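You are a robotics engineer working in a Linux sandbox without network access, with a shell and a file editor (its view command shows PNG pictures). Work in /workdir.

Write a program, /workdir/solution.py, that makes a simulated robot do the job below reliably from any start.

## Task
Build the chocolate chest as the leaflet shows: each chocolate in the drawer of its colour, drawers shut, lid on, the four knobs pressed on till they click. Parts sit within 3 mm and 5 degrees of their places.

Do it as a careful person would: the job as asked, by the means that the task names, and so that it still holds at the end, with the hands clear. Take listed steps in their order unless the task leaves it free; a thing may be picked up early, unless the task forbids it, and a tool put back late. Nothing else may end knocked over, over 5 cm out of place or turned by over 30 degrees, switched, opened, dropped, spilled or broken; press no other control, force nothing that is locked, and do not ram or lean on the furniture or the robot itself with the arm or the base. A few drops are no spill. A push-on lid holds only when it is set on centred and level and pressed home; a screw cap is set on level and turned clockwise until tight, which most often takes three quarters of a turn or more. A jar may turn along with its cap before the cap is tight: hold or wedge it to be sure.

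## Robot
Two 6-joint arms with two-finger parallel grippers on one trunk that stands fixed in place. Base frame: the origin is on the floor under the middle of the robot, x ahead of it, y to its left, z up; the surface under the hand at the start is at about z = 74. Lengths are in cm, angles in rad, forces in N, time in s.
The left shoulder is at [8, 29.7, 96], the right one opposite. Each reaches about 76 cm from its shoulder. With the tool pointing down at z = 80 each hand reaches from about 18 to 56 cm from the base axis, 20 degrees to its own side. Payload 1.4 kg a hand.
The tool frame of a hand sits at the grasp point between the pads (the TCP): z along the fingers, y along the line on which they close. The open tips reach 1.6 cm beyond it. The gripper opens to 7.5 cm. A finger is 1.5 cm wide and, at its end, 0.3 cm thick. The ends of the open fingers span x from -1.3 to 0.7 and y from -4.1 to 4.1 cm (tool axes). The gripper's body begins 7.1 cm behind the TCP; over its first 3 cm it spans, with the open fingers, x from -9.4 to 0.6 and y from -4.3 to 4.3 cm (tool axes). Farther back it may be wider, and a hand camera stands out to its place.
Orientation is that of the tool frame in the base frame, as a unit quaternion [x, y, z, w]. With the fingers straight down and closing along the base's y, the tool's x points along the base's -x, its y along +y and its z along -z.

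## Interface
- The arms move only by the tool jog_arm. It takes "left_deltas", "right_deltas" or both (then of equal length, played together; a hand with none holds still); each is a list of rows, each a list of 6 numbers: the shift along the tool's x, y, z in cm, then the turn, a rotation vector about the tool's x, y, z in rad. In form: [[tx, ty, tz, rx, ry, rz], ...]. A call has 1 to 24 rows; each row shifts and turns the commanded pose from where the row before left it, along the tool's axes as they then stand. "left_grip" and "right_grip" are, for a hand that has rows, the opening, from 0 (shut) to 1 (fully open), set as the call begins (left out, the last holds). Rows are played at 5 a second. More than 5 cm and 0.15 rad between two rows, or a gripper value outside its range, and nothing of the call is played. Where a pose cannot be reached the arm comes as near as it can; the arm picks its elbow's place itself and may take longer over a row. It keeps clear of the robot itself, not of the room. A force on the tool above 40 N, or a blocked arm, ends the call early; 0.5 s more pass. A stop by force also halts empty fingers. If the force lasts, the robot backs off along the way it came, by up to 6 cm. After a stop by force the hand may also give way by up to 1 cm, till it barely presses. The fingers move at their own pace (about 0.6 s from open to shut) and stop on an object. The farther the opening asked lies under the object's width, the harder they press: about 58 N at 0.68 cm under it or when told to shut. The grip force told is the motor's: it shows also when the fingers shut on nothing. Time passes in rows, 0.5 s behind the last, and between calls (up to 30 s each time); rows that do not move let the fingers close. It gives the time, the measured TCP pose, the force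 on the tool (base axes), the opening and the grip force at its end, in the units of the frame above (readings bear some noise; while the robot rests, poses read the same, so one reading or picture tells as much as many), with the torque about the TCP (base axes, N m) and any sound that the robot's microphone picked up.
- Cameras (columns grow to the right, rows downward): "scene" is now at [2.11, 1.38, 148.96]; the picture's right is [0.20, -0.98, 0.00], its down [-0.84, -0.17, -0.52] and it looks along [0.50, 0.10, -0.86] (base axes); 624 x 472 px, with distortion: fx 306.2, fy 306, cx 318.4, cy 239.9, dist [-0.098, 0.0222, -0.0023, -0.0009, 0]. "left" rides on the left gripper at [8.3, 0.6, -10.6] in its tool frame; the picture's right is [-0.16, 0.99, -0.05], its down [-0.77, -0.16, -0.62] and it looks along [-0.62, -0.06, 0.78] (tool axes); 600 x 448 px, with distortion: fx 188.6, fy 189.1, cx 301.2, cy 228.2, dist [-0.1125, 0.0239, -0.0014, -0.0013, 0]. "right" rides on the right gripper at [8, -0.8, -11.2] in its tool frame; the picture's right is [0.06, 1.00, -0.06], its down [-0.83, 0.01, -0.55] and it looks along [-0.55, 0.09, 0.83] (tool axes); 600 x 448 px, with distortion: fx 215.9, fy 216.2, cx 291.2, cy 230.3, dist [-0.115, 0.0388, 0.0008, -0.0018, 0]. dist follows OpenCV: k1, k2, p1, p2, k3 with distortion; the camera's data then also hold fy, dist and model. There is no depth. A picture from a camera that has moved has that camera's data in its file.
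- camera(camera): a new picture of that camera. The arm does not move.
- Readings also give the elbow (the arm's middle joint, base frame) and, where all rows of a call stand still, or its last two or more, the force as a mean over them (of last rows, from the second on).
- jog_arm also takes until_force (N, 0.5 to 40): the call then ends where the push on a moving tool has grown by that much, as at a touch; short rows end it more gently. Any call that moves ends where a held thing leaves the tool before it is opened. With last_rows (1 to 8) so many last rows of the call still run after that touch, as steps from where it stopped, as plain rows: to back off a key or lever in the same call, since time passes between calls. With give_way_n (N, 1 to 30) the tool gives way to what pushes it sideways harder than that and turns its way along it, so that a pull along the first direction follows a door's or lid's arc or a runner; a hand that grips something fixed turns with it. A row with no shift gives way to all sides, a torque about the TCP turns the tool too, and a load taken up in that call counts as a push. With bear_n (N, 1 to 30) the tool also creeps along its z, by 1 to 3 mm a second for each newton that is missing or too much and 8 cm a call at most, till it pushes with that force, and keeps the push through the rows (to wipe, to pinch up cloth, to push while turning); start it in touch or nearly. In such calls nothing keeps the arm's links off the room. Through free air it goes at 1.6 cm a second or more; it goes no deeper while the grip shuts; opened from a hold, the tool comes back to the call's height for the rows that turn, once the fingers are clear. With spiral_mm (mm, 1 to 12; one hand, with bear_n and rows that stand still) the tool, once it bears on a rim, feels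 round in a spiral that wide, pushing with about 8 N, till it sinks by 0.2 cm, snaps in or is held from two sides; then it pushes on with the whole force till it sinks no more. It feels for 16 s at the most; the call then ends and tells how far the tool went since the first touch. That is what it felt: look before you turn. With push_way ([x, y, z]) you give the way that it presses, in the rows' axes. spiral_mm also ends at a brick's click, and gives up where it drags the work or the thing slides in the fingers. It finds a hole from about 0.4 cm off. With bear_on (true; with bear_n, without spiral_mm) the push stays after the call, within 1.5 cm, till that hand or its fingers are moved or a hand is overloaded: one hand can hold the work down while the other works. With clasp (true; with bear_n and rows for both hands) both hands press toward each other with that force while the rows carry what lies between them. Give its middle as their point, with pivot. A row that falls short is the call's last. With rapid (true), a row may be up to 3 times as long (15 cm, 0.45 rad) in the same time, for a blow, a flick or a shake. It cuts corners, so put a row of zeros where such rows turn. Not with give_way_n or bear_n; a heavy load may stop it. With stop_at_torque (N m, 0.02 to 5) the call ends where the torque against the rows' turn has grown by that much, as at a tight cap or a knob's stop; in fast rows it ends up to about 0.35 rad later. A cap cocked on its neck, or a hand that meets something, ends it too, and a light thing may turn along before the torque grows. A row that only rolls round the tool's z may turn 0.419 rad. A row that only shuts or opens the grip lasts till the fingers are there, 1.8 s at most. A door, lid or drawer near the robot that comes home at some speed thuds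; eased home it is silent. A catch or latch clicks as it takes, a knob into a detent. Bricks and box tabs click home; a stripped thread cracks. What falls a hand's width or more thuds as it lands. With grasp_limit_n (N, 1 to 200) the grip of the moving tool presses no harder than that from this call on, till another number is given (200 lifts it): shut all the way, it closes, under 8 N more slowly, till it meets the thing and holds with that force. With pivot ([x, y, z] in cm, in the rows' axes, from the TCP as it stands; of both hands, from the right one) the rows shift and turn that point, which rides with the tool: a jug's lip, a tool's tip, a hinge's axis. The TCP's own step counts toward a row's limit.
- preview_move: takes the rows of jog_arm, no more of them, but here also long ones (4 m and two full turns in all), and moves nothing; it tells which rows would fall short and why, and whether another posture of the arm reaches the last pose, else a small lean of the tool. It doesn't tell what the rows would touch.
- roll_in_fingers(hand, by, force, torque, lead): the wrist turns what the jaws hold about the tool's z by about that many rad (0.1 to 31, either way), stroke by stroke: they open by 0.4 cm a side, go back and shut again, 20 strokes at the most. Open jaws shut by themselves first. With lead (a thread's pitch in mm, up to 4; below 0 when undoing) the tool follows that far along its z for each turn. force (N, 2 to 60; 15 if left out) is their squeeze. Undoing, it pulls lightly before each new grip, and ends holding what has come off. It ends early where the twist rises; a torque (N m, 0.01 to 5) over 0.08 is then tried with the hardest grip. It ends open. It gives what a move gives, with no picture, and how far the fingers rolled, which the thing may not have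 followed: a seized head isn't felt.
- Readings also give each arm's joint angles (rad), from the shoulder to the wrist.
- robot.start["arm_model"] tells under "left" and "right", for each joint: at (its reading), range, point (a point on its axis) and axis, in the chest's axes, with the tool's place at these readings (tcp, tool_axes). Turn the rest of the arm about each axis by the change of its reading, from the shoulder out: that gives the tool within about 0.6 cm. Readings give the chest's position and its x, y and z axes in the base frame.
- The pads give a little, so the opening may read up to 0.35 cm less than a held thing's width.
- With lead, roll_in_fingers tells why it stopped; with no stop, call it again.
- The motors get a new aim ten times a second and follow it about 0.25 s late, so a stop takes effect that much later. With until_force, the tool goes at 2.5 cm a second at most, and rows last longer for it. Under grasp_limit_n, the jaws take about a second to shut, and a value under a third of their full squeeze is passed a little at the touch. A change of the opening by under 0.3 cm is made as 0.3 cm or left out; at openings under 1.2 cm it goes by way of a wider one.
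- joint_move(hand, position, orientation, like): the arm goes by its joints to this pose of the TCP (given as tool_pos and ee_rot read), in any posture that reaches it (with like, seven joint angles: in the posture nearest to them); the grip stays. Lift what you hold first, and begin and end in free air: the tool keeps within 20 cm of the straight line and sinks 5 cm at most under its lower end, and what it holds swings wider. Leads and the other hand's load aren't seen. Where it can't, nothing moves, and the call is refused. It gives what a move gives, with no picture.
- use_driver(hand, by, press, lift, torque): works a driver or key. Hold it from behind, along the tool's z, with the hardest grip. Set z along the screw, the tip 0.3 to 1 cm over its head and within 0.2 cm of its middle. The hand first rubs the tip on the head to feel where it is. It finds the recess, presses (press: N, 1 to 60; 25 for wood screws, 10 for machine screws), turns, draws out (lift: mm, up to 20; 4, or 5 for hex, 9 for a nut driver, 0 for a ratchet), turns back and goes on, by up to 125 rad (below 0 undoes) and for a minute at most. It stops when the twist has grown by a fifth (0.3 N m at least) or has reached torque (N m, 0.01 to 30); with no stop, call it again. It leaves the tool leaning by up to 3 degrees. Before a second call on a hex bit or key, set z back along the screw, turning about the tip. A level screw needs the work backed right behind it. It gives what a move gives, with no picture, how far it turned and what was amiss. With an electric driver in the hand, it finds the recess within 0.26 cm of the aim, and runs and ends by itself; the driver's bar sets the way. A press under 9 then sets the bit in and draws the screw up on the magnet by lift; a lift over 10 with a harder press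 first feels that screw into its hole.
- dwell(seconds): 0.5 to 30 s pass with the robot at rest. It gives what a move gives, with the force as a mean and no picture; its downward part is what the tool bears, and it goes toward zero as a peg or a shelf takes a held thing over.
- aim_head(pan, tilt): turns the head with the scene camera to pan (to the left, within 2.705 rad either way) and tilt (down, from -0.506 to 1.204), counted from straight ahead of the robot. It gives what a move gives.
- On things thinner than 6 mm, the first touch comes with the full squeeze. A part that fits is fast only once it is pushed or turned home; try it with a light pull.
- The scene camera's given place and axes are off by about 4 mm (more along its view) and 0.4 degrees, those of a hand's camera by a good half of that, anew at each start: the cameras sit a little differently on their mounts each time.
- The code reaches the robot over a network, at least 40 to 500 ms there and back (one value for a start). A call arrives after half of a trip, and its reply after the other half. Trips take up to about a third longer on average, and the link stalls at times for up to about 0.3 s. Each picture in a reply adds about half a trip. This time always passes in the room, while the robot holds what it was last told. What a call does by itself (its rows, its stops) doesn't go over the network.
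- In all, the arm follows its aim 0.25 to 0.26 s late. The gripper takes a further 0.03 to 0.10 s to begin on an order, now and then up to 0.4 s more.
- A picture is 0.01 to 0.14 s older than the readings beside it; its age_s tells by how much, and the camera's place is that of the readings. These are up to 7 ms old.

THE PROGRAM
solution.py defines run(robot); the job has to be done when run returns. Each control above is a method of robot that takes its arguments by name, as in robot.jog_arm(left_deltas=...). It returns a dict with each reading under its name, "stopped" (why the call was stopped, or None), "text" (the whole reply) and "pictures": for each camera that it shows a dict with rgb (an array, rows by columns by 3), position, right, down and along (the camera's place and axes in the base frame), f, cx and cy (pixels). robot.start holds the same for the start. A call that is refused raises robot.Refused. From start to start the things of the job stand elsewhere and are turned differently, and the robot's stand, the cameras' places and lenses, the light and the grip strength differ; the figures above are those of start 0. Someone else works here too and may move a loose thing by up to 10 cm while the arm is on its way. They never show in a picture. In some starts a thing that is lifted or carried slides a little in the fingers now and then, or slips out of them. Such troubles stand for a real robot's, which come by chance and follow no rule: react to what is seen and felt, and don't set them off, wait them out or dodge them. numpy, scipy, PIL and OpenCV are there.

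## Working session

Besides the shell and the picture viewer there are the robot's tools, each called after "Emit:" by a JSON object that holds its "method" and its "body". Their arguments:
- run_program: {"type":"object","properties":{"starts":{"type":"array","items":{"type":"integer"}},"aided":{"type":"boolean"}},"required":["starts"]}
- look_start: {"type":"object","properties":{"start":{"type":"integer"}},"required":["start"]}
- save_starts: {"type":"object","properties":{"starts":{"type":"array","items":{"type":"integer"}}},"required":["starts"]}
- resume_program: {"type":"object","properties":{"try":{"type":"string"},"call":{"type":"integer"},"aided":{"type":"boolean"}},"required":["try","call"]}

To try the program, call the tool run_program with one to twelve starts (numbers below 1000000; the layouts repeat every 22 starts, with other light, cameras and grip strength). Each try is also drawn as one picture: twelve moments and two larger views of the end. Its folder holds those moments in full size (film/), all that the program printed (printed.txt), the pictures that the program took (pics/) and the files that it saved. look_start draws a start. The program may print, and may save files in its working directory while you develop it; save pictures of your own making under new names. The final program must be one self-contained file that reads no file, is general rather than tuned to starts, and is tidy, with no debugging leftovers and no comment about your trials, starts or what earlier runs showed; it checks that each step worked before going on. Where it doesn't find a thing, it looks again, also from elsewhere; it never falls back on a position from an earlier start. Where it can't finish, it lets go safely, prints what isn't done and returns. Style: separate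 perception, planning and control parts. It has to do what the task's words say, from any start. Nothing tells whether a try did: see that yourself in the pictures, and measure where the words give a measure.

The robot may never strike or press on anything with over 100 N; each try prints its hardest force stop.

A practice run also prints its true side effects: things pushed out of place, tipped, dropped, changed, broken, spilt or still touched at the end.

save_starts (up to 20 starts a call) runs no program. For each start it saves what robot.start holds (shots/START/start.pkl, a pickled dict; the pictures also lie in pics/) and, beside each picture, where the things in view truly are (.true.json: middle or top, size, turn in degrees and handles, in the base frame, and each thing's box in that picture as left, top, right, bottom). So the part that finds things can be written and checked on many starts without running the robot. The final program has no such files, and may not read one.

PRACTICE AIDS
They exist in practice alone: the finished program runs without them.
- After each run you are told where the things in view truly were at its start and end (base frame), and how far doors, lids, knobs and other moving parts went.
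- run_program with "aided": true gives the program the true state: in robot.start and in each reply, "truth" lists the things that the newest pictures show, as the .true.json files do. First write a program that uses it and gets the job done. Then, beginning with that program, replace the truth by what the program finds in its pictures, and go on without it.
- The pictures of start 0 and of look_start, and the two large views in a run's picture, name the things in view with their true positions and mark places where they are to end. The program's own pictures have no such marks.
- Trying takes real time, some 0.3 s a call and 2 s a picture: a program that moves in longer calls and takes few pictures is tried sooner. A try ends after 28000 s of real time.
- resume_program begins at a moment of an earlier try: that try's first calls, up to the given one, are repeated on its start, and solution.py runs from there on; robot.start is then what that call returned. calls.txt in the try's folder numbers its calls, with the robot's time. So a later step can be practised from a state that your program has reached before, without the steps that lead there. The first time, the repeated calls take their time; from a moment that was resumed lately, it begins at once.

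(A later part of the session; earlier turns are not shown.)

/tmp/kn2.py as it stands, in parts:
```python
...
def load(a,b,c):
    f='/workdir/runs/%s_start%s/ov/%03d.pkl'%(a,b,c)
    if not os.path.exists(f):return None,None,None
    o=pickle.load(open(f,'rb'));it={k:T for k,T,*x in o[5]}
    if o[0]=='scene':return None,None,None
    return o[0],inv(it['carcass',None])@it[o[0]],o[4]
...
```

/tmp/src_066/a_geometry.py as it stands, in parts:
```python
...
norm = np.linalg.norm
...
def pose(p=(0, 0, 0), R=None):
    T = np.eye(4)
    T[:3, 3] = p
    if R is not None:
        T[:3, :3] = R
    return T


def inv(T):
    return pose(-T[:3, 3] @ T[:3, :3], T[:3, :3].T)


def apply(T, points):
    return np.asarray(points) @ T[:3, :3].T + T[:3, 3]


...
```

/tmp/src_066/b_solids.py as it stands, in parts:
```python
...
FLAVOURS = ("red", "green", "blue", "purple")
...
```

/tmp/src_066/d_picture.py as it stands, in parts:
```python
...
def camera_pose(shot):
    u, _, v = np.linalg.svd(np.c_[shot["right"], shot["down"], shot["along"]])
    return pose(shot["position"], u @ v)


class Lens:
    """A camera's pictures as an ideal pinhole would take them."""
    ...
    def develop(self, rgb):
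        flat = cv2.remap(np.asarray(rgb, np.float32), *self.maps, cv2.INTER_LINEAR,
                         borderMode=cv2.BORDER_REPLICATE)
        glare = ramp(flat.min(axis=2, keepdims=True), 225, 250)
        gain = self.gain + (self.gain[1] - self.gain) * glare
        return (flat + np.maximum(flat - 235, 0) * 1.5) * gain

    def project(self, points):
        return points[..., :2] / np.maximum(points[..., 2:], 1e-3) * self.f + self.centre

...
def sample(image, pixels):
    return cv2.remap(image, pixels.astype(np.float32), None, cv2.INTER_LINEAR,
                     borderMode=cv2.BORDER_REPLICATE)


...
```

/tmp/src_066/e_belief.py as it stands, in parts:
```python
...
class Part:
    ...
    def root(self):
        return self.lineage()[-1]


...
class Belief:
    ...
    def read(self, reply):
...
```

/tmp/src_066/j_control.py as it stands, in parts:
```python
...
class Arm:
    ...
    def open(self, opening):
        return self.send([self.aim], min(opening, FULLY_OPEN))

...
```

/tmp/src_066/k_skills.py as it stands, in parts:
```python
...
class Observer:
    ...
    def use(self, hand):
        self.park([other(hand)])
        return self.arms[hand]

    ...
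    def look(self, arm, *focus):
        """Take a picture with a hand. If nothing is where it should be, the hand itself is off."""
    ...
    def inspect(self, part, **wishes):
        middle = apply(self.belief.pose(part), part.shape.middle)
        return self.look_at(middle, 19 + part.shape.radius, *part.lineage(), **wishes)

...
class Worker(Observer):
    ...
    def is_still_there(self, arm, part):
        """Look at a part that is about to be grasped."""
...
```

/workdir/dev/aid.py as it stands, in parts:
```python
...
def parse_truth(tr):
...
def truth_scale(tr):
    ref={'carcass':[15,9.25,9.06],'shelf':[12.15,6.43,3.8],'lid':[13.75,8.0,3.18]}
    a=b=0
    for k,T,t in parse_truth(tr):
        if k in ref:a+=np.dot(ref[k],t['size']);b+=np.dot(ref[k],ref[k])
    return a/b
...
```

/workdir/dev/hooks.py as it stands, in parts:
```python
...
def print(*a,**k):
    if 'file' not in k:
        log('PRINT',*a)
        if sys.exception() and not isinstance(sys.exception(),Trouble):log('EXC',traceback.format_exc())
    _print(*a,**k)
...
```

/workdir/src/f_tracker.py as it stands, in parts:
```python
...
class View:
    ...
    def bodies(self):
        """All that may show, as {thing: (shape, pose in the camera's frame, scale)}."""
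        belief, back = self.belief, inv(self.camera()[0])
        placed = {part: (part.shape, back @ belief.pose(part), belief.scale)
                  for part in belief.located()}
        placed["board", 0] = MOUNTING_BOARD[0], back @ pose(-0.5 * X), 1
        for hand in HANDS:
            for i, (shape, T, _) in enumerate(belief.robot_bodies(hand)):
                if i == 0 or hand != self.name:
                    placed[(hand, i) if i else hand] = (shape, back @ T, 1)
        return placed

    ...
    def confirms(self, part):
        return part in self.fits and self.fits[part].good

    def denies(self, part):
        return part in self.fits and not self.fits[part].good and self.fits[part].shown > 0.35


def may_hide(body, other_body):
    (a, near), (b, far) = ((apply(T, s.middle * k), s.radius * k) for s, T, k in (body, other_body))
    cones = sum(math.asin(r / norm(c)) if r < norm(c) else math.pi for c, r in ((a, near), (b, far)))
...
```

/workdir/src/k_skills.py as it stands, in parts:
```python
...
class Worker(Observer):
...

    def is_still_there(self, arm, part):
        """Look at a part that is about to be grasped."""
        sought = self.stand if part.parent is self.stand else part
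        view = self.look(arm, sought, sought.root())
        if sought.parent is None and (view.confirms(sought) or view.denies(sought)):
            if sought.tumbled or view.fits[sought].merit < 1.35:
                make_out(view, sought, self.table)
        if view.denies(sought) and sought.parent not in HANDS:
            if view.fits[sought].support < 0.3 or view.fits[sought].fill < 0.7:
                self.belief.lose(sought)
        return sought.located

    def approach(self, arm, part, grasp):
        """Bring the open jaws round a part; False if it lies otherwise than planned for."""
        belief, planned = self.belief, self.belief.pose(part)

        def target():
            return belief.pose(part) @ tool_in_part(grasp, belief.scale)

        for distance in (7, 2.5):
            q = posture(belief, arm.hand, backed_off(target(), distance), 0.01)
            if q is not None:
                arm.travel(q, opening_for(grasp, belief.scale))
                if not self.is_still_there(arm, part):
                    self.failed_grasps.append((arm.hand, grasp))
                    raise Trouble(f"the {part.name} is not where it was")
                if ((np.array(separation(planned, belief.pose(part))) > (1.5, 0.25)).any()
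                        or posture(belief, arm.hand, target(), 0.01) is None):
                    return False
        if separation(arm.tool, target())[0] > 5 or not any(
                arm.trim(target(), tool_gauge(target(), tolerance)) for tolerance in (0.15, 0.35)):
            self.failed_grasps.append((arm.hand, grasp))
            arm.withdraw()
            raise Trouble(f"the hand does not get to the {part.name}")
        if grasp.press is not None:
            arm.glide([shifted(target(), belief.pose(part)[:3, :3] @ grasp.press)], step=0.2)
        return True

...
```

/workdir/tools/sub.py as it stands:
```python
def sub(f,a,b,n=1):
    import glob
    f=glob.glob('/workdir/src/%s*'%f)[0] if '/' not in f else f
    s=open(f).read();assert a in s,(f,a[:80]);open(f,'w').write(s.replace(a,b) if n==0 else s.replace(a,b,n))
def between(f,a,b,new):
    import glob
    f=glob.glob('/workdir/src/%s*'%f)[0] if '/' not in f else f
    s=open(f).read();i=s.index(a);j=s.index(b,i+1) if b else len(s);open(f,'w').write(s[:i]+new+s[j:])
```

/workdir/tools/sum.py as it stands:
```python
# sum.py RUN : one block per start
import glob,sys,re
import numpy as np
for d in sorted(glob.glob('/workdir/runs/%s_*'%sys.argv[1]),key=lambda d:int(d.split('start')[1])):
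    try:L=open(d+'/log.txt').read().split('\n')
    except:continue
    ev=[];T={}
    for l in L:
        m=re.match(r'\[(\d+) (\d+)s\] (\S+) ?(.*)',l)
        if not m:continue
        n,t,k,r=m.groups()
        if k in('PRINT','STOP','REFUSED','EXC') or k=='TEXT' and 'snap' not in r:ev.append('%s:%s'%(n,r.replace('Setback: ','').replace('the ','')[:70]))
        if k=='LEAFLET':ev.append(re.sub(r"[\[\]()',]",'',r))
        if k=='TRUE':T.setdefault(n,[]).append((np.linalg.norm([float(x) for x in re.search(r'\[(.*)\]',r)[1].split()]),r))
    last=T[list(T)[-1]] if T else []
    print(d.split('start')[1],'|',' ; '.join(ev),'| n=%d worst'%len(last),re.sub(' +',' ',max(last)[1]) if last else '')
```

```bash
cd /workdir; python3 tools/sum.py 067; grep -n -B8 -A8 "not where it was" runs/067_start62/log.txt | cut -c1-200; grep -n -B12 -A3 "does not go home" runs/067_start1012/log.txt | cut -c1-220
```

```text
62 | bgpr 0.62 bgrp 0.32 ; 322:blue drawer does not go in. ; 409:blue chocolate is not where it was. ; 1064:DONE | n=16 worst knob [ 2. -0.2 0.1] 90
1012 | rpgb 0.71 prgb 0.37 ; 204:divider does not go home. ; 963:knob has shifted in hand. ; 1059:DONE | n=13 worst red chocolate [-2.8 0.8 0.9] 0
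1014 | bgpr 0.48 gbpr 0.27 ; 973:DONE | n=13 worst blue chocolate [-2.4 -0.4 0.1] 0
1016 | rpgb 0.7 prgb 0.37 ; 940:DONE | n=16 worst blue drawer [1.3 0.1 1.5] 90
1017 | gbpr 0.61 bgpr 0.32 ; 923:DONE | n=16 worst purple chocolate [-1.9 -0. 1.6] 0
1018 | rpgb 0.5 prgb 0.29 ; 1086:DONE | n=15 worst red chocolate [-2.4 1.1 0.2] 0
314-[402 517s] LOOKAT [38. -7. 77.]
315-[405 521s] look l [ 0.3 -0.3 -0.4  0.2 -0.1  0.2] 5 | green chocolate 1 0.67 1.00 0.91 [-1.5 -0.   0.7  0.1 -0.5  0. ] | green drawer 1 0.87 0.86 0.84 [ 0.  -0.3  0.1 -0.1 -0.  -0.1] | carcass 1 0
316-[405 521s] INSERTED green chocolate [   1.5    0.1    0.7   -0.7   -0.1 -175.1]
317-[405 521s] TRUE green chocolate [ 1.   0.3 -0.3] 0
318-[406 522s] CHECKPOINT 3
319-[406 522s] PICK blue chocolate left round [0.   0.   1.55] 0 0 at [20.1  0.3  0. ] 0 up [0. 0. 1.]
320-[409 526s] look l [ 0.5 -0.2 -0.   0.1  0.1  0.1] 5 | blue chocolate 0 0.41 0.30 0.44 [ 0. -0.  0.  0.  0.  0.]
321-[409 526s] FIND blue chocolate False 0s true (0.9, -30.0, 0)
322:[409 526s] PRINT Setback: the blue chocolate is not where it was.
323-[413 533s] SURVEY missing ['blue chocolate'] wall [ 0.06 -1.   -0.   70.85] off []
324-[414 533s] SURVEY missing ['blue chocolate'] wall [ 0.06 -1.   -0.   70.85] off []
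325-[414 533s] LOOKAT [20.  0. 76.]
326-[418 542s] look l [ 0.4 -0.2 -0.1  0.1 -0.1  0.1] 3
327-[418 542s] FIND blue chocolate True 1.7 [20.   0.3  0. ] 0 up [0. 0. 1.] 001:2.17 00-1:2.01 010:1.76 1s true (0.9, -30.0, 0)
328-[418 542s] LOOKAT [20.  0. 76.]
329-[421 547s] look l [ 0.5 -0.2 -0.6  0.1  0.   0.1] 6 | blue chocolate 1 0.96 1.00 1.00 [-0.3  0.2  0.   0.   0.   0.5]
330-[421 547s] FIND blue chocolate True 1.84 [20.   0.3  0. ] 0 up [0. 0. 1.] 001:2.26 00-1:2.02 010:1.8 1s true (0.9, -30.0, 0)
105-[173 254s]   glide l True left [ 6.6 -0.  -0.5  0.   1.4 -0.2] aim-q [ 2  7 -9 -7 -1  2] way [ 0  1 -1  1  0  0] dq [ -1  -4  -1 -18   0  -3] q2 0.60
106-[174 256s]   glide l True left [ 1.4  0.1 -0.8 -0.   0.4 -0.1] aim-q [ -1 -12  11   1   0  -5] way [ 0 -1  1  1  0 -1] dq [ -1   3   0 -11  -1  -2] q2 0.67
107-[179 261s] look l [ 0.7  0.7  0.2 -0.2  0.1  0.1] 5 | divider 1 0.90 0.99 0.83 [ 1.5  0.4  1.9 -3.6 -0.3  2. ] | carcass 1 0.74 0.89 0.85 [-0.  -0.1  0.  -0.   0.   0. ]
108-[184 269s]   glide l nudge left [-0.7 -0.1 -1.6  0.6  1.  -0.7] aim-q [ 0 17  1  3  6  4] way [0 1 0 1 1 1] dq [ -4   6  14 -39  13  -8] q2 0.65
109-[185 271s]   glide l True left [ 6.4 -0.1 -1.1  0.6  1.3 -0.8] aim-q [  1  14 -13 -14   0   0] way [ 0  1 -1  0  0  0] dq [ -4  -1  -3 -18  14 -10] q2 0.59
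110-[186 272s]   glide l True left [ 2.5 -0.2 -0.4  0.7  0.1 -0.4] aim-q [  0 -12   1  14   2  -5] way [ 0 -1  1  1  0 -1] dq [ -4   1 -10   7  15  -2] q2 0.68
111-[191 277s] look l [ 0.2  0.5 -0.2 -0.1  0.   0.1] 5 | divider 1 0.94 0.99 0.84 [ 1.4  0.6  2.  -3.7 -0.   2.1] | carcass 1 0.77 0.88 0.85 [ 0.   0.1 -0.  -0.   0.   0. ]
112-[196 285s]   glide l nudge left [-1.5  0.3 -0.4  0.6  0.7 -0.1] aim-q [-2 17  3  6  7  2] way [0 1 0 1 1 0] dq [ -5   2  16 -31  14   2] q2 0.64
113-[197 286s]   glide l nudge left [ 0.2  0.1 -0.7  0.7  1.1 -0.2] aim-q [-2  2  2  3  3 12] way [0 0 0 1 0 1] dq [ -8   2  16 -39  17   2] q2 0.64
114-[198 288s]   glide l True left [ 8.5  0.   1.   0.6  1.3 -0.6] aim-q [  3   6 -11 -12  -2   6] way [ 0  1 -1  0  0  1] dq [ -6 -10  -3  -9  15  -6] q2 0.59
115-[199 290s]   glide l True left [ 3.7 -0.   0.5  0.7  0.1 -0.3] aim-q [ -2 -16   0  17   2  -4] way [ 0 -1  1  1  0 -1] dq [ -7  -3 -11  12  17   1] q2 0.68
116-[204 295s] look l [-0.1  0.2 -0.8  0.1 -0.1  0.2] 5 | divider 1 0.91 0.99 0.85 [ 1.3  0.9  2.1 -3.8 -0.1  1.8] | carcass 1 0.73 0.88 0.83 [ 0.   0.1 -0.   0.  -0.  -0. ]
117:[204 295s] PRINT Setback: the divider does not go home.
118-[208 303s] SURVEY missing [] wall [-0.1  -1.   -0.   73.16] off []
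119-[208 303s] PICK divider left faces [ 0.  -1.2  2.7] 20 0 at [39.9 -4.3  1.1] -133 up [ 0.  -0.1  1. ]
120-[212 311s] look l [ 0.4  0.2 -0.9 -0.  -0.3  0.2] 5 | divider 1 0.92 0.88 0.99 [ 0.  -0.7 -0.1 -0.8  0.4 -1.3]
```

```bash
cd /workdir; grep -n "TRUE" -B12 dev/hooks.py | cut -c1-220 | head -40; cat runs/05[0-8]_*/log.txt runs/067*/log.txt | grep "TRUE .* chocolate" | sed 's/.*\[\(.*\)\].*/\1/' > /tmp/ch.txt; python3 -c "
import numpy as np
a=np.loadtxt('/tmp/ch.txt');a=a[np.abs(a).max(1)<6];print(len(a),a.mean(0),a.std(0));r=np.hypot(a[:,0],a[:,1]);print(np.sort(r).round(1))"
```

```text
60-    t=time.process_time();r=_mo(view,part,table,spot);seen={}
61-    for g in sorted(part.glimpses[0] if part.glimpses else [],key=lambda g:-g.score):seen.setdefault('askew' if g.askew else '%d%d%d'%tuple(g.pose[2,:3].round()),round(float(g.score),2))
62-    m=apply(view.belief.pose(part),part.shape.middle);tr=sorted([(round(float(norm(m-t['centre'])),1),t['yaw'],t['tilt']) for k,T,t in parse_truth(SPY.truth or []) if k==part.name])[:1]
63-    log('FIND',part.name,r,*([view.fits[part].merit,where(view.belief,part)] if r else []),*['%s:%s'%x for x in seen.items()],'%.0fs'%(time.process_time()-t),'true',*tr)
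64-    dump(view,[part])
65-    return r
66-def true_seat(job,step):
67-    L=parse_truth(SPY.truth or []);B=job.belief;C=[T for k,T,t in L if k=='carcass']
68-    if not C:return
69-    want=B.scaled(step.seat) if step.parent is job.carcass else B.scaled([s.seat for s in job.steps if s.part is step.parent][0])@B.scaled(step.seat)
70-    want=apply(want,step.part.shape.middle*B.scale)
71-    c=[((apply(inv(C[0]),t['centre'])-want)*10,t['tilt']) for k,T,t in L if k==step.part.name]
72:    if c:e,t=min(c,key=lambda x:norm(x[0]));log('TRUE',step.part.name,e.round(1),t)
154 [-0.14675325 -0.16428571  0.76363636] [1.25812522 1.19982026 0.58949882]
[0.2 0.4 0.4 0.4 0.4 0.4 0.5 0.5 0.5 0.6 0.6 0.6 0.7 0.7 0.7 0.7 0.7 0.7
 0.8 0.8 0.8 0.8 0.8 0.8 0.8 0.9 0.9 0.9 0.9 0.9 0.9 0.9 0.9 0.9 1.  1.
 1.  1.  1.  1.  1.  1.  1.  1.1 1.1 1.1 1.1 1.1 1.1 1.1 1.2 1.2 1.2 1.2
 1.2 1.2 1.2 1.2 1.2 1.3 1.3 1.3 1.3 1.3 1.3 1.4 1.4 1.4 1.4 1.4 1.4 1.4
 1.4 1.4 1.4 1.5 1.5 1.5 1.5 1.5 1.5 1.5 1.6 1.6 1.6 1.6 1.6 1.6 1.7 1.7
 1.7 1.7 1.7 1.7 1.7 1.7 1.7 1.7 1.7 1.8 1.8 1.8 1.8 1.8 1.9 1.9 1.9 1.9
 1.9 1.9 1.9 2.  2.  2.  2.  2.  2.1 2.1 2.1 2.1 2.1 2.1 2.1 2.2 2.2 2.2
 2.2 2.2 2.3 2.3 2.3 2.3 2.4 2.4 2.4 2.4 2.4 2.5 2.5 2.6 2.7 2.8 2.8 2.8
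 2.8 2.9 2.9 2.9 3.1 3.4 3.6 3.7 3.7 4.3]
```

```bash
cd /workdir; python3 tools/ov.py 067_start62 3 160 2 409 421; sed -n 85,104p runs/067_start1012/log.txt | cut -c1-200
```

```text
[153 231s] look l [ 0.  -0.1 -0.   0.  -0.1  0. ] 3 | divider unseen | carcass 1 0.97 0.93 0.98 [-0.  0. -0. -0.  0.  0.]
[154 233s]   glide l nudge left [-0.8 -0.5  0.  -0.3  0.3 -0.9] aim-q [ 0 -3  2  0  2 11] way [0 0 0 0 0 1] dq [  1   1   6 -12  -7 -18] q2 0.71
[155 234s]   glide l nudge left [-1.7 -0.3  0.1 -0.3 -0.1 -0.6] aim-q [ 2 -3  0  4 -1 12] way [0 0 0 0 0 1] dq [  2   1   4  -6  -8 -13] q2 0.71
[156 236s]   glide l nudge left [-1.4 -0.4  0.4 -0.3 -0.1 -0.6] aim-q [ 0 -3  2 11  0  4] way [0 0 0 1 0 0] dq [  2   1   4  -5  -7 -13] q2 0.71
[157 238s]   glide l nudge left [-1.1 -0.4  0.3 -0.3 -0.  -0.6] aim-q [ 0 -3  1 12  0  4] way [0 0 0 1 0 0] dq [  2   1   4  -5  -7 -13] q2 0.71
[158 238s] look l [ 0.   0.2  0.2 -0.1  0.1 -0. ] 3 | divider unseen | carcass 1 0.96 0.92 0.98 [-0.  0. -0.  0. -0. -0.]
[158 238s] STEER divider [-0.3  4.1] True [-0.2  1.1  1.2] [0.5 1.1 1.2] F [ 1. -1.  0.]
[159 239s]   glide l True left [-2.1 -0.1 -0.1 -0.4  0.4 -0.6] aim-q [ 0 11  2 -7 -1 -4] way [ 0  1  0 -1  0 -1] dq [  2   4  12 -24  -9 -11] q2 0.71
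[160 239s] look l [ 0.1 -0.1  0.1  0.  -0.1  0.1] 3 | divider unseen | carcass 1 0.96 0.90 0.97 [-0.  0. -0.  0. -0. -0.]
[160 239s] STEER divider [-0.3  2.9] True [-0.3  0.8  1.1] [0.3 0.8 1.6] F [-0. -0.  0.]
[161 242s]   glide l True left [ 1.8 -0.8 -1.6 -0.3  0.4 -0.7] aim-q [  1  12   6 -12   2   2] way [ 0  1  1 -1  0  0] dq [  3   4  -6  -4  -7 -13] q2 0.78
[162 242s] look l [ 0.6 -0.2 -0.2  0.1 -0.   0.1] 3 | divider unseen | carcass 1 0.96 0.91 0.94 [ 0.  0. -0. -0.  0.  0.]
[162 242s] STEER divider [0.2 1.5] True [-0.2 -2.8 -1.7] [ 0.4 -2.8 -1.2] F [-1. -0.  1.]
[163 243s]   glide l True left [ 1.5 -0.4 -1.4 -0.2 -0.1 -0.6] aim-q [ -2  10   1 -11   2   4] way [ 0  1  0 -1  0  0] dq [  0   1  -9  10  -5 -11] q2 0.78
[164 243s] look l [ 0.2 -0.  -0.2  0.  -0.   0.1] 3 | divider unseen | carcass 1 0.96 0.88 0.90 [ 0.  0. -0.  0. -0. -0.]
[164 243s] STEER divider [0.35 0.05] True [-0.1 -2.1 -0.6] [ 0.4 -2.1 -0.7] F [-0.  0. -0.]
[166 246s]   glide l True left [ 1.   0.   0.3 -0.   0.1 -0. ] aim-q [ -2 -18  10  13   0  -4] way [ 0 -1  1  1  0 -1] dq [-2 -3 -1  2  0  0] q2 0.84
[167 246s] look l [ 0.3 -0.3 -0.3  0.1  0.   0. ] 4 | divider 1 0.75 0.85 0.95 [-0.8 -0.4  2.9  1.4 -0.2 -0.1] | carcass 1 0.92 0.91 0.95 [ 0.  0.  0. -0.  0.  0.]
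[167 246s] INSERTED divider [  0.8   0.4   2.9   0.4   2.2 179.9]
[172 253s]   glide l nudge left [-0.9 -0.1  0.1  0.1  0.2 -0.1] aim-q [ 0 11  2  2  7  3] way [0 1 0 0 1 0] dq [ -1   0   7 -10   1  -2] q2 0.65
```

View /tmp/ov.png

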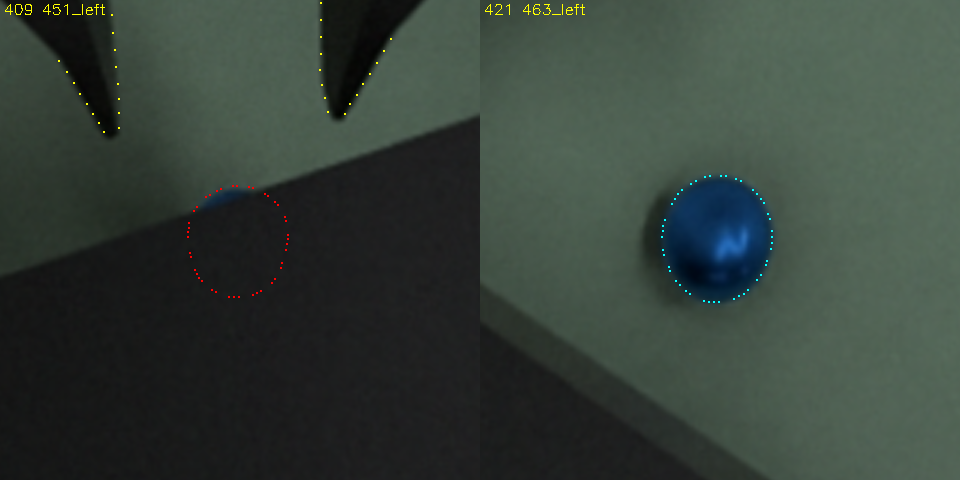

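```bash
cd /workdir; sed -n 331,345p runs/067_start62/log.txt | cut -c1-200; cat > /tmp/bd.py <<'EOF'
exec(open('/workdir/dev/lib2.py').read())
R=[]
for n in sorted(os.listdir('/workdir/shots'),key=int):
    d='/workdir/shots/%s'%n;start=pickle.load(open(d+'/start.pkl','rb'))
    shot=start['pictures']['scene'];L=Lens(shot);im=L.develop(shot['rgb']);C=camera_pose(shot)
    xs=np.arange(12,21,0.05);e=[]
    for y in np.arange(-20,21,4):
        P=np.c_[xs,0*xs+y,0*xs+84.8];px=L.project(apply(inv(C),P));v=sample(im,px[None])[0]
        g=v[:,1];a,b=g[:30].mean(),g[-30:].mean()
        if b>2*a and g[:30].std()<4 and g[-30:].std()<6:e.append((y,xs[np.argmax(g>(a+b)/2)]))
    if len(e)>3:
        e=np.array(e);R.append((int(n),int(n)%22,np.median(e[:,1]),C[2,3]))
R=np.array(R)
for k in range(22):print(k,R[R[:,1]==k,2].round(1),end='; ')
EOF
python3 /tmp/bd.py
```

```text
[421 547s] PICK blue chocolate left round [0.   0.   1.55] 10 0 at [20.   0.3  0. ] 0 up [0. 0. 1.]
[424 551s] look l [ 0.1 -0.  -0.1  0.1 -0.1  0. ] 4 | blue chocolate 0 0.00 0.00 0.00 [-0. -0.  0.  0.  0.  0.]
[426 552s] look l [-0.1 -0.1 -0.2  0.  -0.2  0. ] 1 | blue chocolate 0 0.00 0.00 0.00 [ 0. -0.  0.  0.  0.  0.]
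[427 554s]   glide l True left [ 0.7  0.3 -1.2  0.   0.6 -0.1] aim-q [  6  10   6 -12   2 -11] way [ 1  1  1 -1  0 -1] dq [-5  1  2 -7  9  1] q2 0.47
[428 556s] gap 2.83 of 2.85 1.5
[429 558s]   glide l True left [ 0.5  1.   0.9  0.1 -0.  -0. ] aim-q [  5 -12 -16  15   1  -1] way [ 1 -1 -1  1  0  0] dq [-3  2 -8  7  0  1] q2 0.45
[430 558s] look l [ 0.1 -0.1  0.  -0.   0.   0. ] 1 | blue chocolate 0 0.00 0.00 0.00 [-0. -0.  0. -0.  0. -0.]
[435 566s] look l [ 0.5  0.  -0.  -0.1  0.1  0.1] 5 | carcass 1 0.93 0.91 0.76 [ 0.  -0.1 -0.  -0.  -0.   0. ] | blue chocolate 1 0.64 0.99 0.90 [ 0.3 -0.1  0.3 -0.  -0.1 -0. ]
[436 566s] look l [ 0.  -0.1  0.  -0.  -0.   0. ] 6 | blue chocolate 1 0.68 1.00 0.90 [ 0.   0.1  0.   0.1 -0.1 -0. ] | blue drawer 1 0.85 0.58 0.09 [ 0.  -0.3  0.1 -0.1 -0.  -0.1] | carcass 1 0.94 0.
[437 567s]   glide l True left [-0.3 -1.1 -0.5  0.1  1.1 -0.1] aim-q [  2  17   3 -11   9  -4] way [ 0  1  1 -1  1  0] dq [  6   1  -2  -2 -20  -8] q2 -0.46
[438 567s] look l [ 0.1 -0.   0.2 -0.  -0.   0. ] 6 | blue chocolate 1 0.86 0.80 0.39 [ 0.  -0.  -0.   0.1 -0.1  0. ] | blue drawer 1 0.95 0.59 0.02 [-0.   0.  -0.  -0.   0.   0.1] | carcass 1 0.94 0.
[438 567s] STEER blue chocolate [-0.07  3.4 ] True [ 0.2 -1.2  0.4] [ 0.2 -1.2  0.4] F [-0. -0.  1.]
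[439 569s]   glide l True left [-0.3  0.5  0.6 -0.2  0.8 -0.1] aim-q [ 1 15  3 -5  1 -4] way [ 0  1  1 -1  0  0] dq [  6  -2  -1   5 -17  -7] q2 -0.43
[440 569s] look l [ 0.2  0.2  0.2 -0.  -0.   0. ] 3 | blue chocolate 0 0.00 0.00 0.00 [-0.  0.  0.  0.  0.  0.] | blue drawer 0 0.00 0.00 0.00 [ 0.  0. -0. -0.  0.  0.] | carcass 1 0.95 0.83 0.74 [-0.
[440 569s] STEER blue chocolate [-0.07  1.2 ] True [ 0.2  0.8 -0.5] [ 0.2  0.8 -0.5] F [0. 0. 1.]
0 [16.8 16.4 16.3 16.8]; 1 [16.6 16.7 16.7 16.4]; 2 [17.2 17.4 16.4 16.5]; 3 [16.3 15.8 16.7 17.2]; 4 [16.5 16.6 16.9 15.6 17.6 16.8 17.2 16.7]; 5 [16.4 16.2 16.6]; 6 [16.8 16.6]; 7 [16.2 16.9 16.2 16.9]; 8 [16.8 16.8]; 9 [17.  17.1]; 10 [16.7 16.4 17.  17.2 16.5]; 11 [16.6 16.3 16.6 16.9 17.3 17.  16.5 17.2 16.2 16.7 16.6 16.8]; 12 [16.8 17.1]; 13 [16.7 15.9]; 14 [16.7 16.1 16.7]; 15 [17.  17.3 16.8]; 16 [17.1 16.9 17.2]; 17 [16.8 16.6 16.7 17.3]; 18 [16.8 16.8 16.2 16.2]; 19 [17.5 16.8 16.6]; 20 [16.5 16.8 16.8 17.1 16.7 16.7 16.2 16.8 16.8 17.3 16.7 17.1 16.7]; 21 [16.7 16.8 16.6]; 
```

```bash
cd /workdir; python3 - <<'EOF'
exec(open('/workdir/tools/sub.py').read())
sub('f', 'MOUNTING_BOARD[0], back @ pose(-0.5 * X), 1', 'MOUNTING_BOARD[0], back, 1')
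sub('k', '''    def is_still_there(self, arm, part):
        """Look at a part that is about to be grasped."""
        sought = self.stand if part.parent is self.stand else part
        view = self.look(arm, sought, sought.root())
        if sought.parent is None and (view.confirms(sought) or view.denies(sought)):
''', '''    def is_still_there(self, arm, part, may_step_aside):
        """Look at a part that is about to be grasped; from elsewhere, if something hides it."""
        sought = self.stand if part.parent is self.stand else part
        view = self.look(arm, sought, sought.root())
        if sought.parent is None and may_step_aside and not view.tells_of(sought):
            view = self.inspect(sought, hand=arm.hand)
            self.use(arm.hand)
        if sought.parent is None and view.tells_of(sought):
''')
sub('k','if not self.is_still_there(arm, part):','if not self.is_still_there(arm, part, distance > 5):')
sub('f','''self.fits[part].shown > 0.35
''','''self.fits[part].shown > 0.35

    def tells_of(self, part):
        return self.confirms(part) or self.denies(part)
''')
EOF
cat > /tmp/cd.py <<'EOF'
exec(open('/workdir/dev/lib2.py').read())
R=[]
for d in sorted(glob.glob('/workdir/runs/05[2-8]_*')+glob.glob('/workdir/runs/06[7-9]_*')+glob.glob('/workdir/runs/0[7-9]*')):
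    got={}
    for f in sorted(glob.glob(d+'/ov/*.pkl'),key=lambda f:int(f.split('/')[-1][:-4]))[::2]:
        tr=pickle.load(open(f,'rb'))[-1]
        L={k:(T,t) for k,T,t in parse_truth(tr or [])}
        if 'carcass' not in L:continue
        s=truth_scale(tr);C=L['carcass'][0]
        for fl in FLAVOURS:
            if fl+' drawer' in L and fl+' chocolate' in L:
                a,b=(np.array(L[fl+k][1]['centre']) for k in (' drawer',' chocolate'))
                e=C[:3,:3].T@(b-a)-np.array([0,0.31,0.3+1.135-1.645])*s
                if norm(e)<0.8 and norm(a-L['carcass'][1]['centre'])<5:got.setdefault(fl,[]).append(e*10)
    for fl,v in got.items():
        v=np.array(v);v=v[-max(1,len(v)//2):];R.append(np.unique(v.round(2),axis=0).mean(0))
        if norm(R[-1])>2.7:print(d[-14:],fl,R[-1].round(1),len(v),round(s,2))
R=np.array(R);print(len(R),R.mean(0),R.std(0));print(np.sort(norm(R[:,:2],axis=1)).round(1))
EOF
python3 /tmp/cd.py; cat runs/05[2-8]_*/log.txt runs/067*/log.txt | grep -A1 "PICK" | grep "look" | grep -c -E "^[^|]*\| [a-z ]*(unseen|0 [0-9.]* [0-9.]* 0\.[0-2])"
```

```text
93 [-0.09  0.08 -0.  ] [0.85 0.97 0.27]
[0.2 0.3 0.3 0.4 0.4 0.4 0.4 0.5 0.5 0.5 0.6 0.6 0.6 0.6 0.7 0.7 0.7 0.7 0.7 0.7 0.7 0.7 0.7 0.8 0.8 0.8 0.8 0.9 0.9 0.9 0.9 0.9 0.9 1.  1.  1.  1.  1.1 1.1 1.1 1.1 1.1 1.1 1.1 1.1 1.2 1.2 1.2 1.2
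 1.2 1.2 1.2 1.3 1.3 1.4 1.4 1.4 1.4 1.4 1.5 1.5 1.5 1.5 1.5 1.5 1.5 1.5 1.5 1.6 1.6 1.6 1.6 1.7 1.7 1.7 1.7 1.8 1.8 1.8 1.8 1.8 1.8 1.8 1.8 1.8 1.9 1.9 1.9 1.9 1.9 2.  2.1 2.2]
3
```

```bash
cd /workdir; tools/build.sh; awk '{l=length($0); if(l>100) h[l]++} END{for(k in h) print k, h[k]}' solution.py | sort -n | tr '\n' ';'; echo; cat src/a_geometry.py | head -60; python3 tools/lint.py | grep -v 'unused local' | grep -v -i "long" | head -20
```

```text
3146 solution.py
101 19;102 9;103 9;104 7;105 2;106 2;107 1;109 1;
"""Build the chocolate chest with two soft arms.

The file has five parts: geometry, models, perception, planning and control, followed by
the job itself. Lengths are in cm, angles in rad, poses are 4 x 4 matrices.
"""
import itertools
import math
from collections import Counter, namedtuple
from contextlib import suppress
from functools import cached_property, lru_cache
from types import SimpleNamespace

import cv2
import numpy as np
from scipy.spatial import ConvexHull, KDTree
from scipy.spatial.transform import Rotation

cv2.setNumThreads(1)

# =============================================================================
# Geometry and arm kinematics
# =============================================================================

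X, Y, Z = np.eye(3)
QUARTER = math.pi / 2
rad = math.radians
norm = np.linalg.norm


def rot_x(a):
    c, s = math.cos(a), math.sin(a)
    return np.array([[1, 0, 0], [0, c, -s], [0, s, c]])


def rot_y(a):
    c, s = math.cos(a), math.sin(a)
    return np.array([[c, 0, s], [0, 1, 0], [-s, 0, c]])


def rot_z(a):
    c, s = math.cos(a), math.sin(a)
    return np.array([[c, -s, 0], [s, c, 0], [0, 0, 1]])


def skew(v):
    return np.array([[0, -v[2], v[1]], [v[2], 0, -v[0]], [-v[1], v[0], 0]])


def rot_exp(v):
    angle = norm(v)
    if angle < 1e-9:
        return np.eye(3) + skew(v)
    k = skew(np.asarray(v) / angle)
    return np.eye(3) + math.sin(angle) * k + (1 - math.cos(angle)) * k @ k


def rot_log(R):
    v = np.array([R[2, 1] - R[1, 2], R[0, 2] - R[2, 0], R[1, 0] - R[0, 1]]) / 2
    sin, cos = norm(v), (np.trace(R) - 1) / 2
    if sin < 1e-6:
unused globals ['CAMERA_CUT', 'PALETTE', '_']
unused methods [] unused attrs []
unknown attrs ['play']
```

Emit:
{"method": "run_program", "body": {"starts": [404,405,414,417]}}

```text
start 404: the program ran to its end; ended at 2920 s after 2299 calls; force stops 0; side effects: green sweet broken; picture: runs/068_start404/film.png
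truly, at the start (base frame, cm): chest carcass middle [51.1, -15.2, 78.8], turned -117.0 degrees; gold divider middle [55.1, 36.9, 76.8], turned -2.0 degrees; white shelf insert middle [27.1, 27.9, 76.4], turned -121.0 degrees; gold bow lid middle [40.0, -32.9, 76.1], turned -95.0 degrees; green paper drawer middle [46.3, 18.7, 76.1], turned 97.0 degrees; green foil chocolate middle [33.3, 4.8, 75.7], turned 107.0 degrees; red paper drawer middle [56.0, 25.2, 76.1], turned 71.0 degrees; red foil chocolate middle [60.2, 17.0, 75.7], turned 125.0 degrees; blue paper drawer middle [45.1, 28.3, 76.1], turned -95.0 degrees; blue foil chocolate middle [41.3, -0.2, 75.7], turned 28.0 degrees; purple paper drawer middle [47.6, 9.9, 76.1], turned -96.0 degrees; purple foil chocolate middle [56.2, -1.1, 75.7], turned 138.0 degrees; gold drawer knob middle [48.6, 1.1, 75.5], turned -130.0 degrees; gold drawer knob middle [37.6, -2.8, 75.5], turned -11.0 degrees; gold drawer knob middle [59.6, 10.2, 75.5], turned 17.0 degrees; gold drawer knob middle [51.2, -38.0, 75.5], turned -136.0 degrees
truly, at the end (base frame, cm): chest carcass middle [41.8, -5.4, 78.8], turned -143.0 degrees; gold divider middle [41.9, -5.5, 77.0], turned -143.0 degrees; white shelf insert middle [27.1, 27.9, 76.4], turned -121.0 degrees; gold bow lid middle [40.0, -32.9, 76.1], turned -95.0 degrees; green paper drawer middle [44.2, -3.4, 76.9], turned 37.0 degrees; green foil chocolate middle [34.8, 17.8, 75.7], turned 106.0 degrees; red paper drawer middle [39.5, -7.0, 76.9], turned -143.0 degrees; red foil chocolate middle [39.6, -7.2, 76.7], turned 171.0 degrees; blue paper drawer middle [45.1, 28.3, 76.1], turned -95.0 degrees; blue foil chocolate middle [29.2, -16.6, 75.7], turned 24.0 degrees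; purple paper drawer middle [47.6, 9.9, 76.1], turned -96.0 degrees; purple foil chocolate middle [56.2, -1.1, 75.7], turned 138.0 degrees; gold drawer knob middle [48.6, 1.1, 75.5], turned -130.0 degrees; gold drawer knob middle [27.3, 13.7, 75.5], turned 14.0 degrees; gold drawer knob middle [59.6, 10.2, 75.5], turned 17.0 degrees; gold drawer knob middle [51.2, -38.0, 75.5], turned -136.0 degrees
Setback: the chest is not where it was.
Setback: the hand does not get to the blue chocolate.
Setback: the green chocolate does not go in.
Setback: the green chocolate does not go in.
Setback: the green chocolate does not go in.
Setback: the green chocolate does not go in.
Setback: the green chocolate does not go in.
Setback: the green chocolate does not go in.
Setback: the green chocolate does not go in.
Setback: the green chocolate does not go in.
Setback: the green chocolate does not go in.
Setback: the green chocolate does not go in.
Stopped: too many setbacks in one step. Not done: green chocolate, shelf, purple drawer, blue drawer, purple chocolate, blue chocolate, lid, knob, knob, knob, knob.

start 405: the program ran to its end; ended at 1377 s after 864 calls; force stops 0; side effects: none; picture: runs/068_start405/film.png
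truly, at the start (base frame, cm): chest carcass middle [24.2, 38.6, 77.1], turned -24.0 degrees; gold divider middle [44.4, 60.2, 75.2], turned 12.0 degrees; white shelf insert middle [24.0, 56.2, 74.7], turned -59.0 degrees; gold bow lid middle [46.9, -6.6, 74.5], turned -84.0 degrees; green paper drawer middle [49.2, 51.7, 74.5], turned -105.0 degrees; green foil chocolate middle [49.6, 10.6, 74.0], turned -150.0 degrees; purple paper drawer middle [40.1, 34.9, 74.5], turned 84.0 degrees; purple foil chocolate middle [36.7, 17.4, 74.0], turned 30.0 degrees; red paper drawer middle [36.8, 46.2, 74.5], turned -82.0 degrees; red foil chocolate middle [60.5, 8.9, 74.0], turned 27.0 degrees; blue paper drawer middle [47.4, 40.1, 74.5], turned 106.0 degrees; blue foil chocolate middle [28.9, 7.5, 74.0], turned -121.0 degrees; gold drawer knob middle [55.0, -4.7, 73.9], turned 157.0 degrees; gold drawer knob middle [31.0, 23.0, 73.9], turned 49.0 degrees; gold drawer knob middle [46.6, 27.1, 73.9], turned 67.0 degrees; gold drawer knob middle [44.8, -17.6, 73.9], turned 66.0 degrees
truly, at the end (base frame, cm): chest carcass middle [42.8, -1.9, 77.1], turned -134.0 degrees; gold divider middle [43.0, -2.1, 75.4], turned -134.0 degrees; white shelf insert middle [43.0, -2.1, 78.7], turned -134.0 degrees; gold bow lid middle [42.9, -2.2, 82.0], turned -134.0 degrees; green paper drawer middle [44.7, 0.3, 75.3], turned -134.0 degrees; green foil chocolate middle [44.8, 0.2, 75.1], turned 108.0 degrees; purple paper drawer middle [40.7, -3.9, 75.3], turned -133.0 degrees; purple foil chocolate middle [40.9, -4.0, 75.1], turned 110.0 degrees; red paper drawer middle [44.7, 0.2, 78.7], turned -134.0 degrees; blue paper drawer middle [40.8, -3.9, 78.7], turned -134.0 degrees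; gold drawer knob middle [42.0, 2.9, 75.3], turned -134.0 degrees; gold drawer knob middle [38.0, -1.3, 75.3], turned 47.0 degrees; gold drawer knob middle [38.1, -1.3, 78.7], turned 46.0 degrees; gold drawer knob middle [42.0, 2.8, 78.7], turned -134.0 degrees
The chest is built.

start 414: the program ran to its end; ended at 1614 s after 1102 calls; force stops 0; side effects: none; picture: runs/068_start414/film.png
truly, at the start (base frame, cm): chest carcass middle [56.4, 19.1, 79.3], turned -111.0 degrees; gold divider middle [49.4, 55.2, 77.0], turned 3.0 degrees; white shelf insert middle [31.8, 56.9, 76.6], turned 154.0 degrees; gold bow lid middle [52.2, -0.7, 76.2], turned -102.0 degrees; blue paper drawer middle [30.3, 43.1, 76.3], turned -82.0 degrees; blue foil chocolate middle [19.8, -0.6, 75.8], turned -30.0 degrees; green paper drawer middle [54.6, 44.2, 76.3], turned -118.0 degrees; green foil chocolate middle [41.8, 22.7, 75.8], turned -90.0 degrees; purple paper drawer middle [30.3, 31.1, 76.3], turned 60.0 degrees; purple foil chocolate middle [31.6, 9.5, 75.8], turned -27.0 degrees; red paper drawer middle [54.8, 32.8, 76.3], turned 102.0 degrees; red foil chocolate middle [39.2, 2.1, 75.8], turned 26.0 degrees; gold drawer knob middle [40.7, 12.1, 75.5], turned 164.0 degrees; gold drawer knob middle [25.4, 8.3, 75.5], turned 146.0 degrees; gold drawer knob middle [43.5, -17.7, 75.5], turned 149.0 degrees; gold drawer knob middle [60.7, 1.7, 75.5], turned 66.0 degrees
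truly, at the end (base frame, cm): chest carcass middle [39.4, -5.0, 79.3], turned -136.0 degrees; gold divider middle [39.6, -5.2, 77.3], turned -136.0 degrees; white shelf insert middle [39.6, -5.2, 81.1], turned 44.0 degrees; gold bow lid middle [39.6, -5.1, 84.9], turned -136.0 degrees; blue paper drawer middle [41.6, -2.6, 77.2], turned -136.0 degrees; blue foil chocolate middle [41.8, -2.9, 76.9], turned -151.0 degrees; green paper drawer middle [37.0, -7.1, 77.2], turned -136.0 degrees; green foil chocolate middle [37.2, -7.5, 76.9], turned -43.0 degrees; purple paper drawer middle [41.7, -2.6, 81.1], turned -136.0 degrees; red paper drawer middle [37.0, -7.1, 81.1], turned -137.0 degrees; gold drawer knob middle [38.7, 0.5, 81.1], turned 44.0 degrees; gold drawer knob middle [34.0, -4.0, 81.1], turned 43.0 degrees; gold drawer knob middle [34.1, -4.1, 77.2], turned 44.0 degrees; gold drawer knob middle [38.7, 0.4, 77.2], turned 44.0 degrees
Setback: the purple drawer has not stayed in its seat.
The chest is built.

start 417: the program ran to its end; ended at 4327 s after 2576 calls; force stops 0; side effects: none; picture: runs/068_start417/film.png
truly, at the start (base frame, cm): chest carcass middle [48.7, 11.6, 78.2], turned -117.0 degrees; gold divider middle [56.2, 46.8, 76.2], turned -4.0 degrees; white shelf insert middle [39.6, -20.1, 75.8], turned 7.0 degrees; gold bow lid middle [33.3, 41.7, 75.5], turned -116.0 degrees; green paper drawer middle [46.1, 27.3, 75.5], turned -108.0 degrees; green foil chocolate middle [40.6, 11.3, 75.1], turned 118.0 degrees; blue paper drawer middle [43.8, 34.8, 75.5], turned -79.0 degrees; blue foil chocolate middle [54.4, -15.7, 75.1], turned 165.0 degrees; purple paper drawer middle [62.6, 17.3, 75.5], turned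 -56.0 degrees; purple foil chocolate middle [37.5, 14.8, 75.1], turned 1.0 degrees; red paper drawer middle [35.6, 28.5, 75.5], turned -121.0 degrees; red foil chocolate middle [48.0, -12.1, 75.1], turned 115.0 degrees; gold drawer knob middle [61.4, 10.4, 74.9], turned -105.0 degrees; gold drawer knob middle [60.1, -4.8, 74.9], turned 3.0 degrees; gold drawer knob middle [63.5, 5.3, 74.9], turned -6.0 degrees; gold drawer knob middle [51.5, -6.5, 74.9], turned 81.0 degrees
truly, at the end (base frame, cm): chest carcass middle [40.4, -6.0, 78.2], turned -139.0 degrees; gold bow lid middle [40.5, -6.0, 83.1], turned -139.0 degrees; green paper drawer middle [42.5, -3.9, 76.3], turned -139.0 degrees; blue paper drawer middle [38.1, -7.8, 76.3], turned -139.0 degrees; purple paper drawer middle [42.5, -4.0, 79.8], turned -139.0 degrees; red paper drawer middle [38.2, -7.8, 79.8], turned -139.0 degrees; gold drawer knob middle [61.4, 10.4, 74.9], turned -105.0 degrees; gold drawer knob middle [31.0, 16.0, 74.9], turned 116.0 degrees; gold drawer knob middle [35.6, -5.0, 76.3], turned -139.0 degrees; gold drawer knob middle [40.0, -1.1, 76.3], turned 41.0 degrees
Setback: the red drawer does not go in.
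Setback: the knob does not go in.
Setback: the knob does not go in.
Setback: the knob does not go in.
Setback: the knob does not go in.
Setback: the knob does not go in.
Setback: the knob does not go in.
Setback: the knob does not go in.
Setback: the knob does not go in.
Setback: the knob does not go in.
Setback: the knob does not go in.
Stopped: too many setbacks in one step. Not done: red drawer, knob, knob.
```

```bash
cd /workdir; ls runs/068_start404 runs/068_start404/film; ls runs/068_start404/pics | wc -l; sed -n 1,6p runs/068_start404/calls.txt | cut -c1-200; python3 -c "
import cv2
for s in (404,417):
    im=cv2.imread('runs/068_start%d/film.png'%s);print(im.shape);cv2.imwrite('/tmp/f%d.png'%s,cv2.resize(im,None,fx=0.7,fy=0.7,interpolation=cv2.INTER_AREA))"
```

```text
runs/068_start404:
calls.txt
film
film.png
pics
printed.txt
solution.py

runs/068_start404/film:
00_0s.png
01_91s.png
02_234s.png
03_579s.png
04_882s.png
05_1245s.png
06_1547s.png
07_1742s.png
08_1959s.png
09_2413s.png
10_2671s.png
11_2920s.png
1134
1 0.9 s joint_move
2 1.7 s joint_move
3 4.3 s jog_arm
4 7.2 s jog_arm
5 8.5 s aim_head
6 8.6 s camera
(1000, 1280, 3)
(1000, 1280, 3)
```

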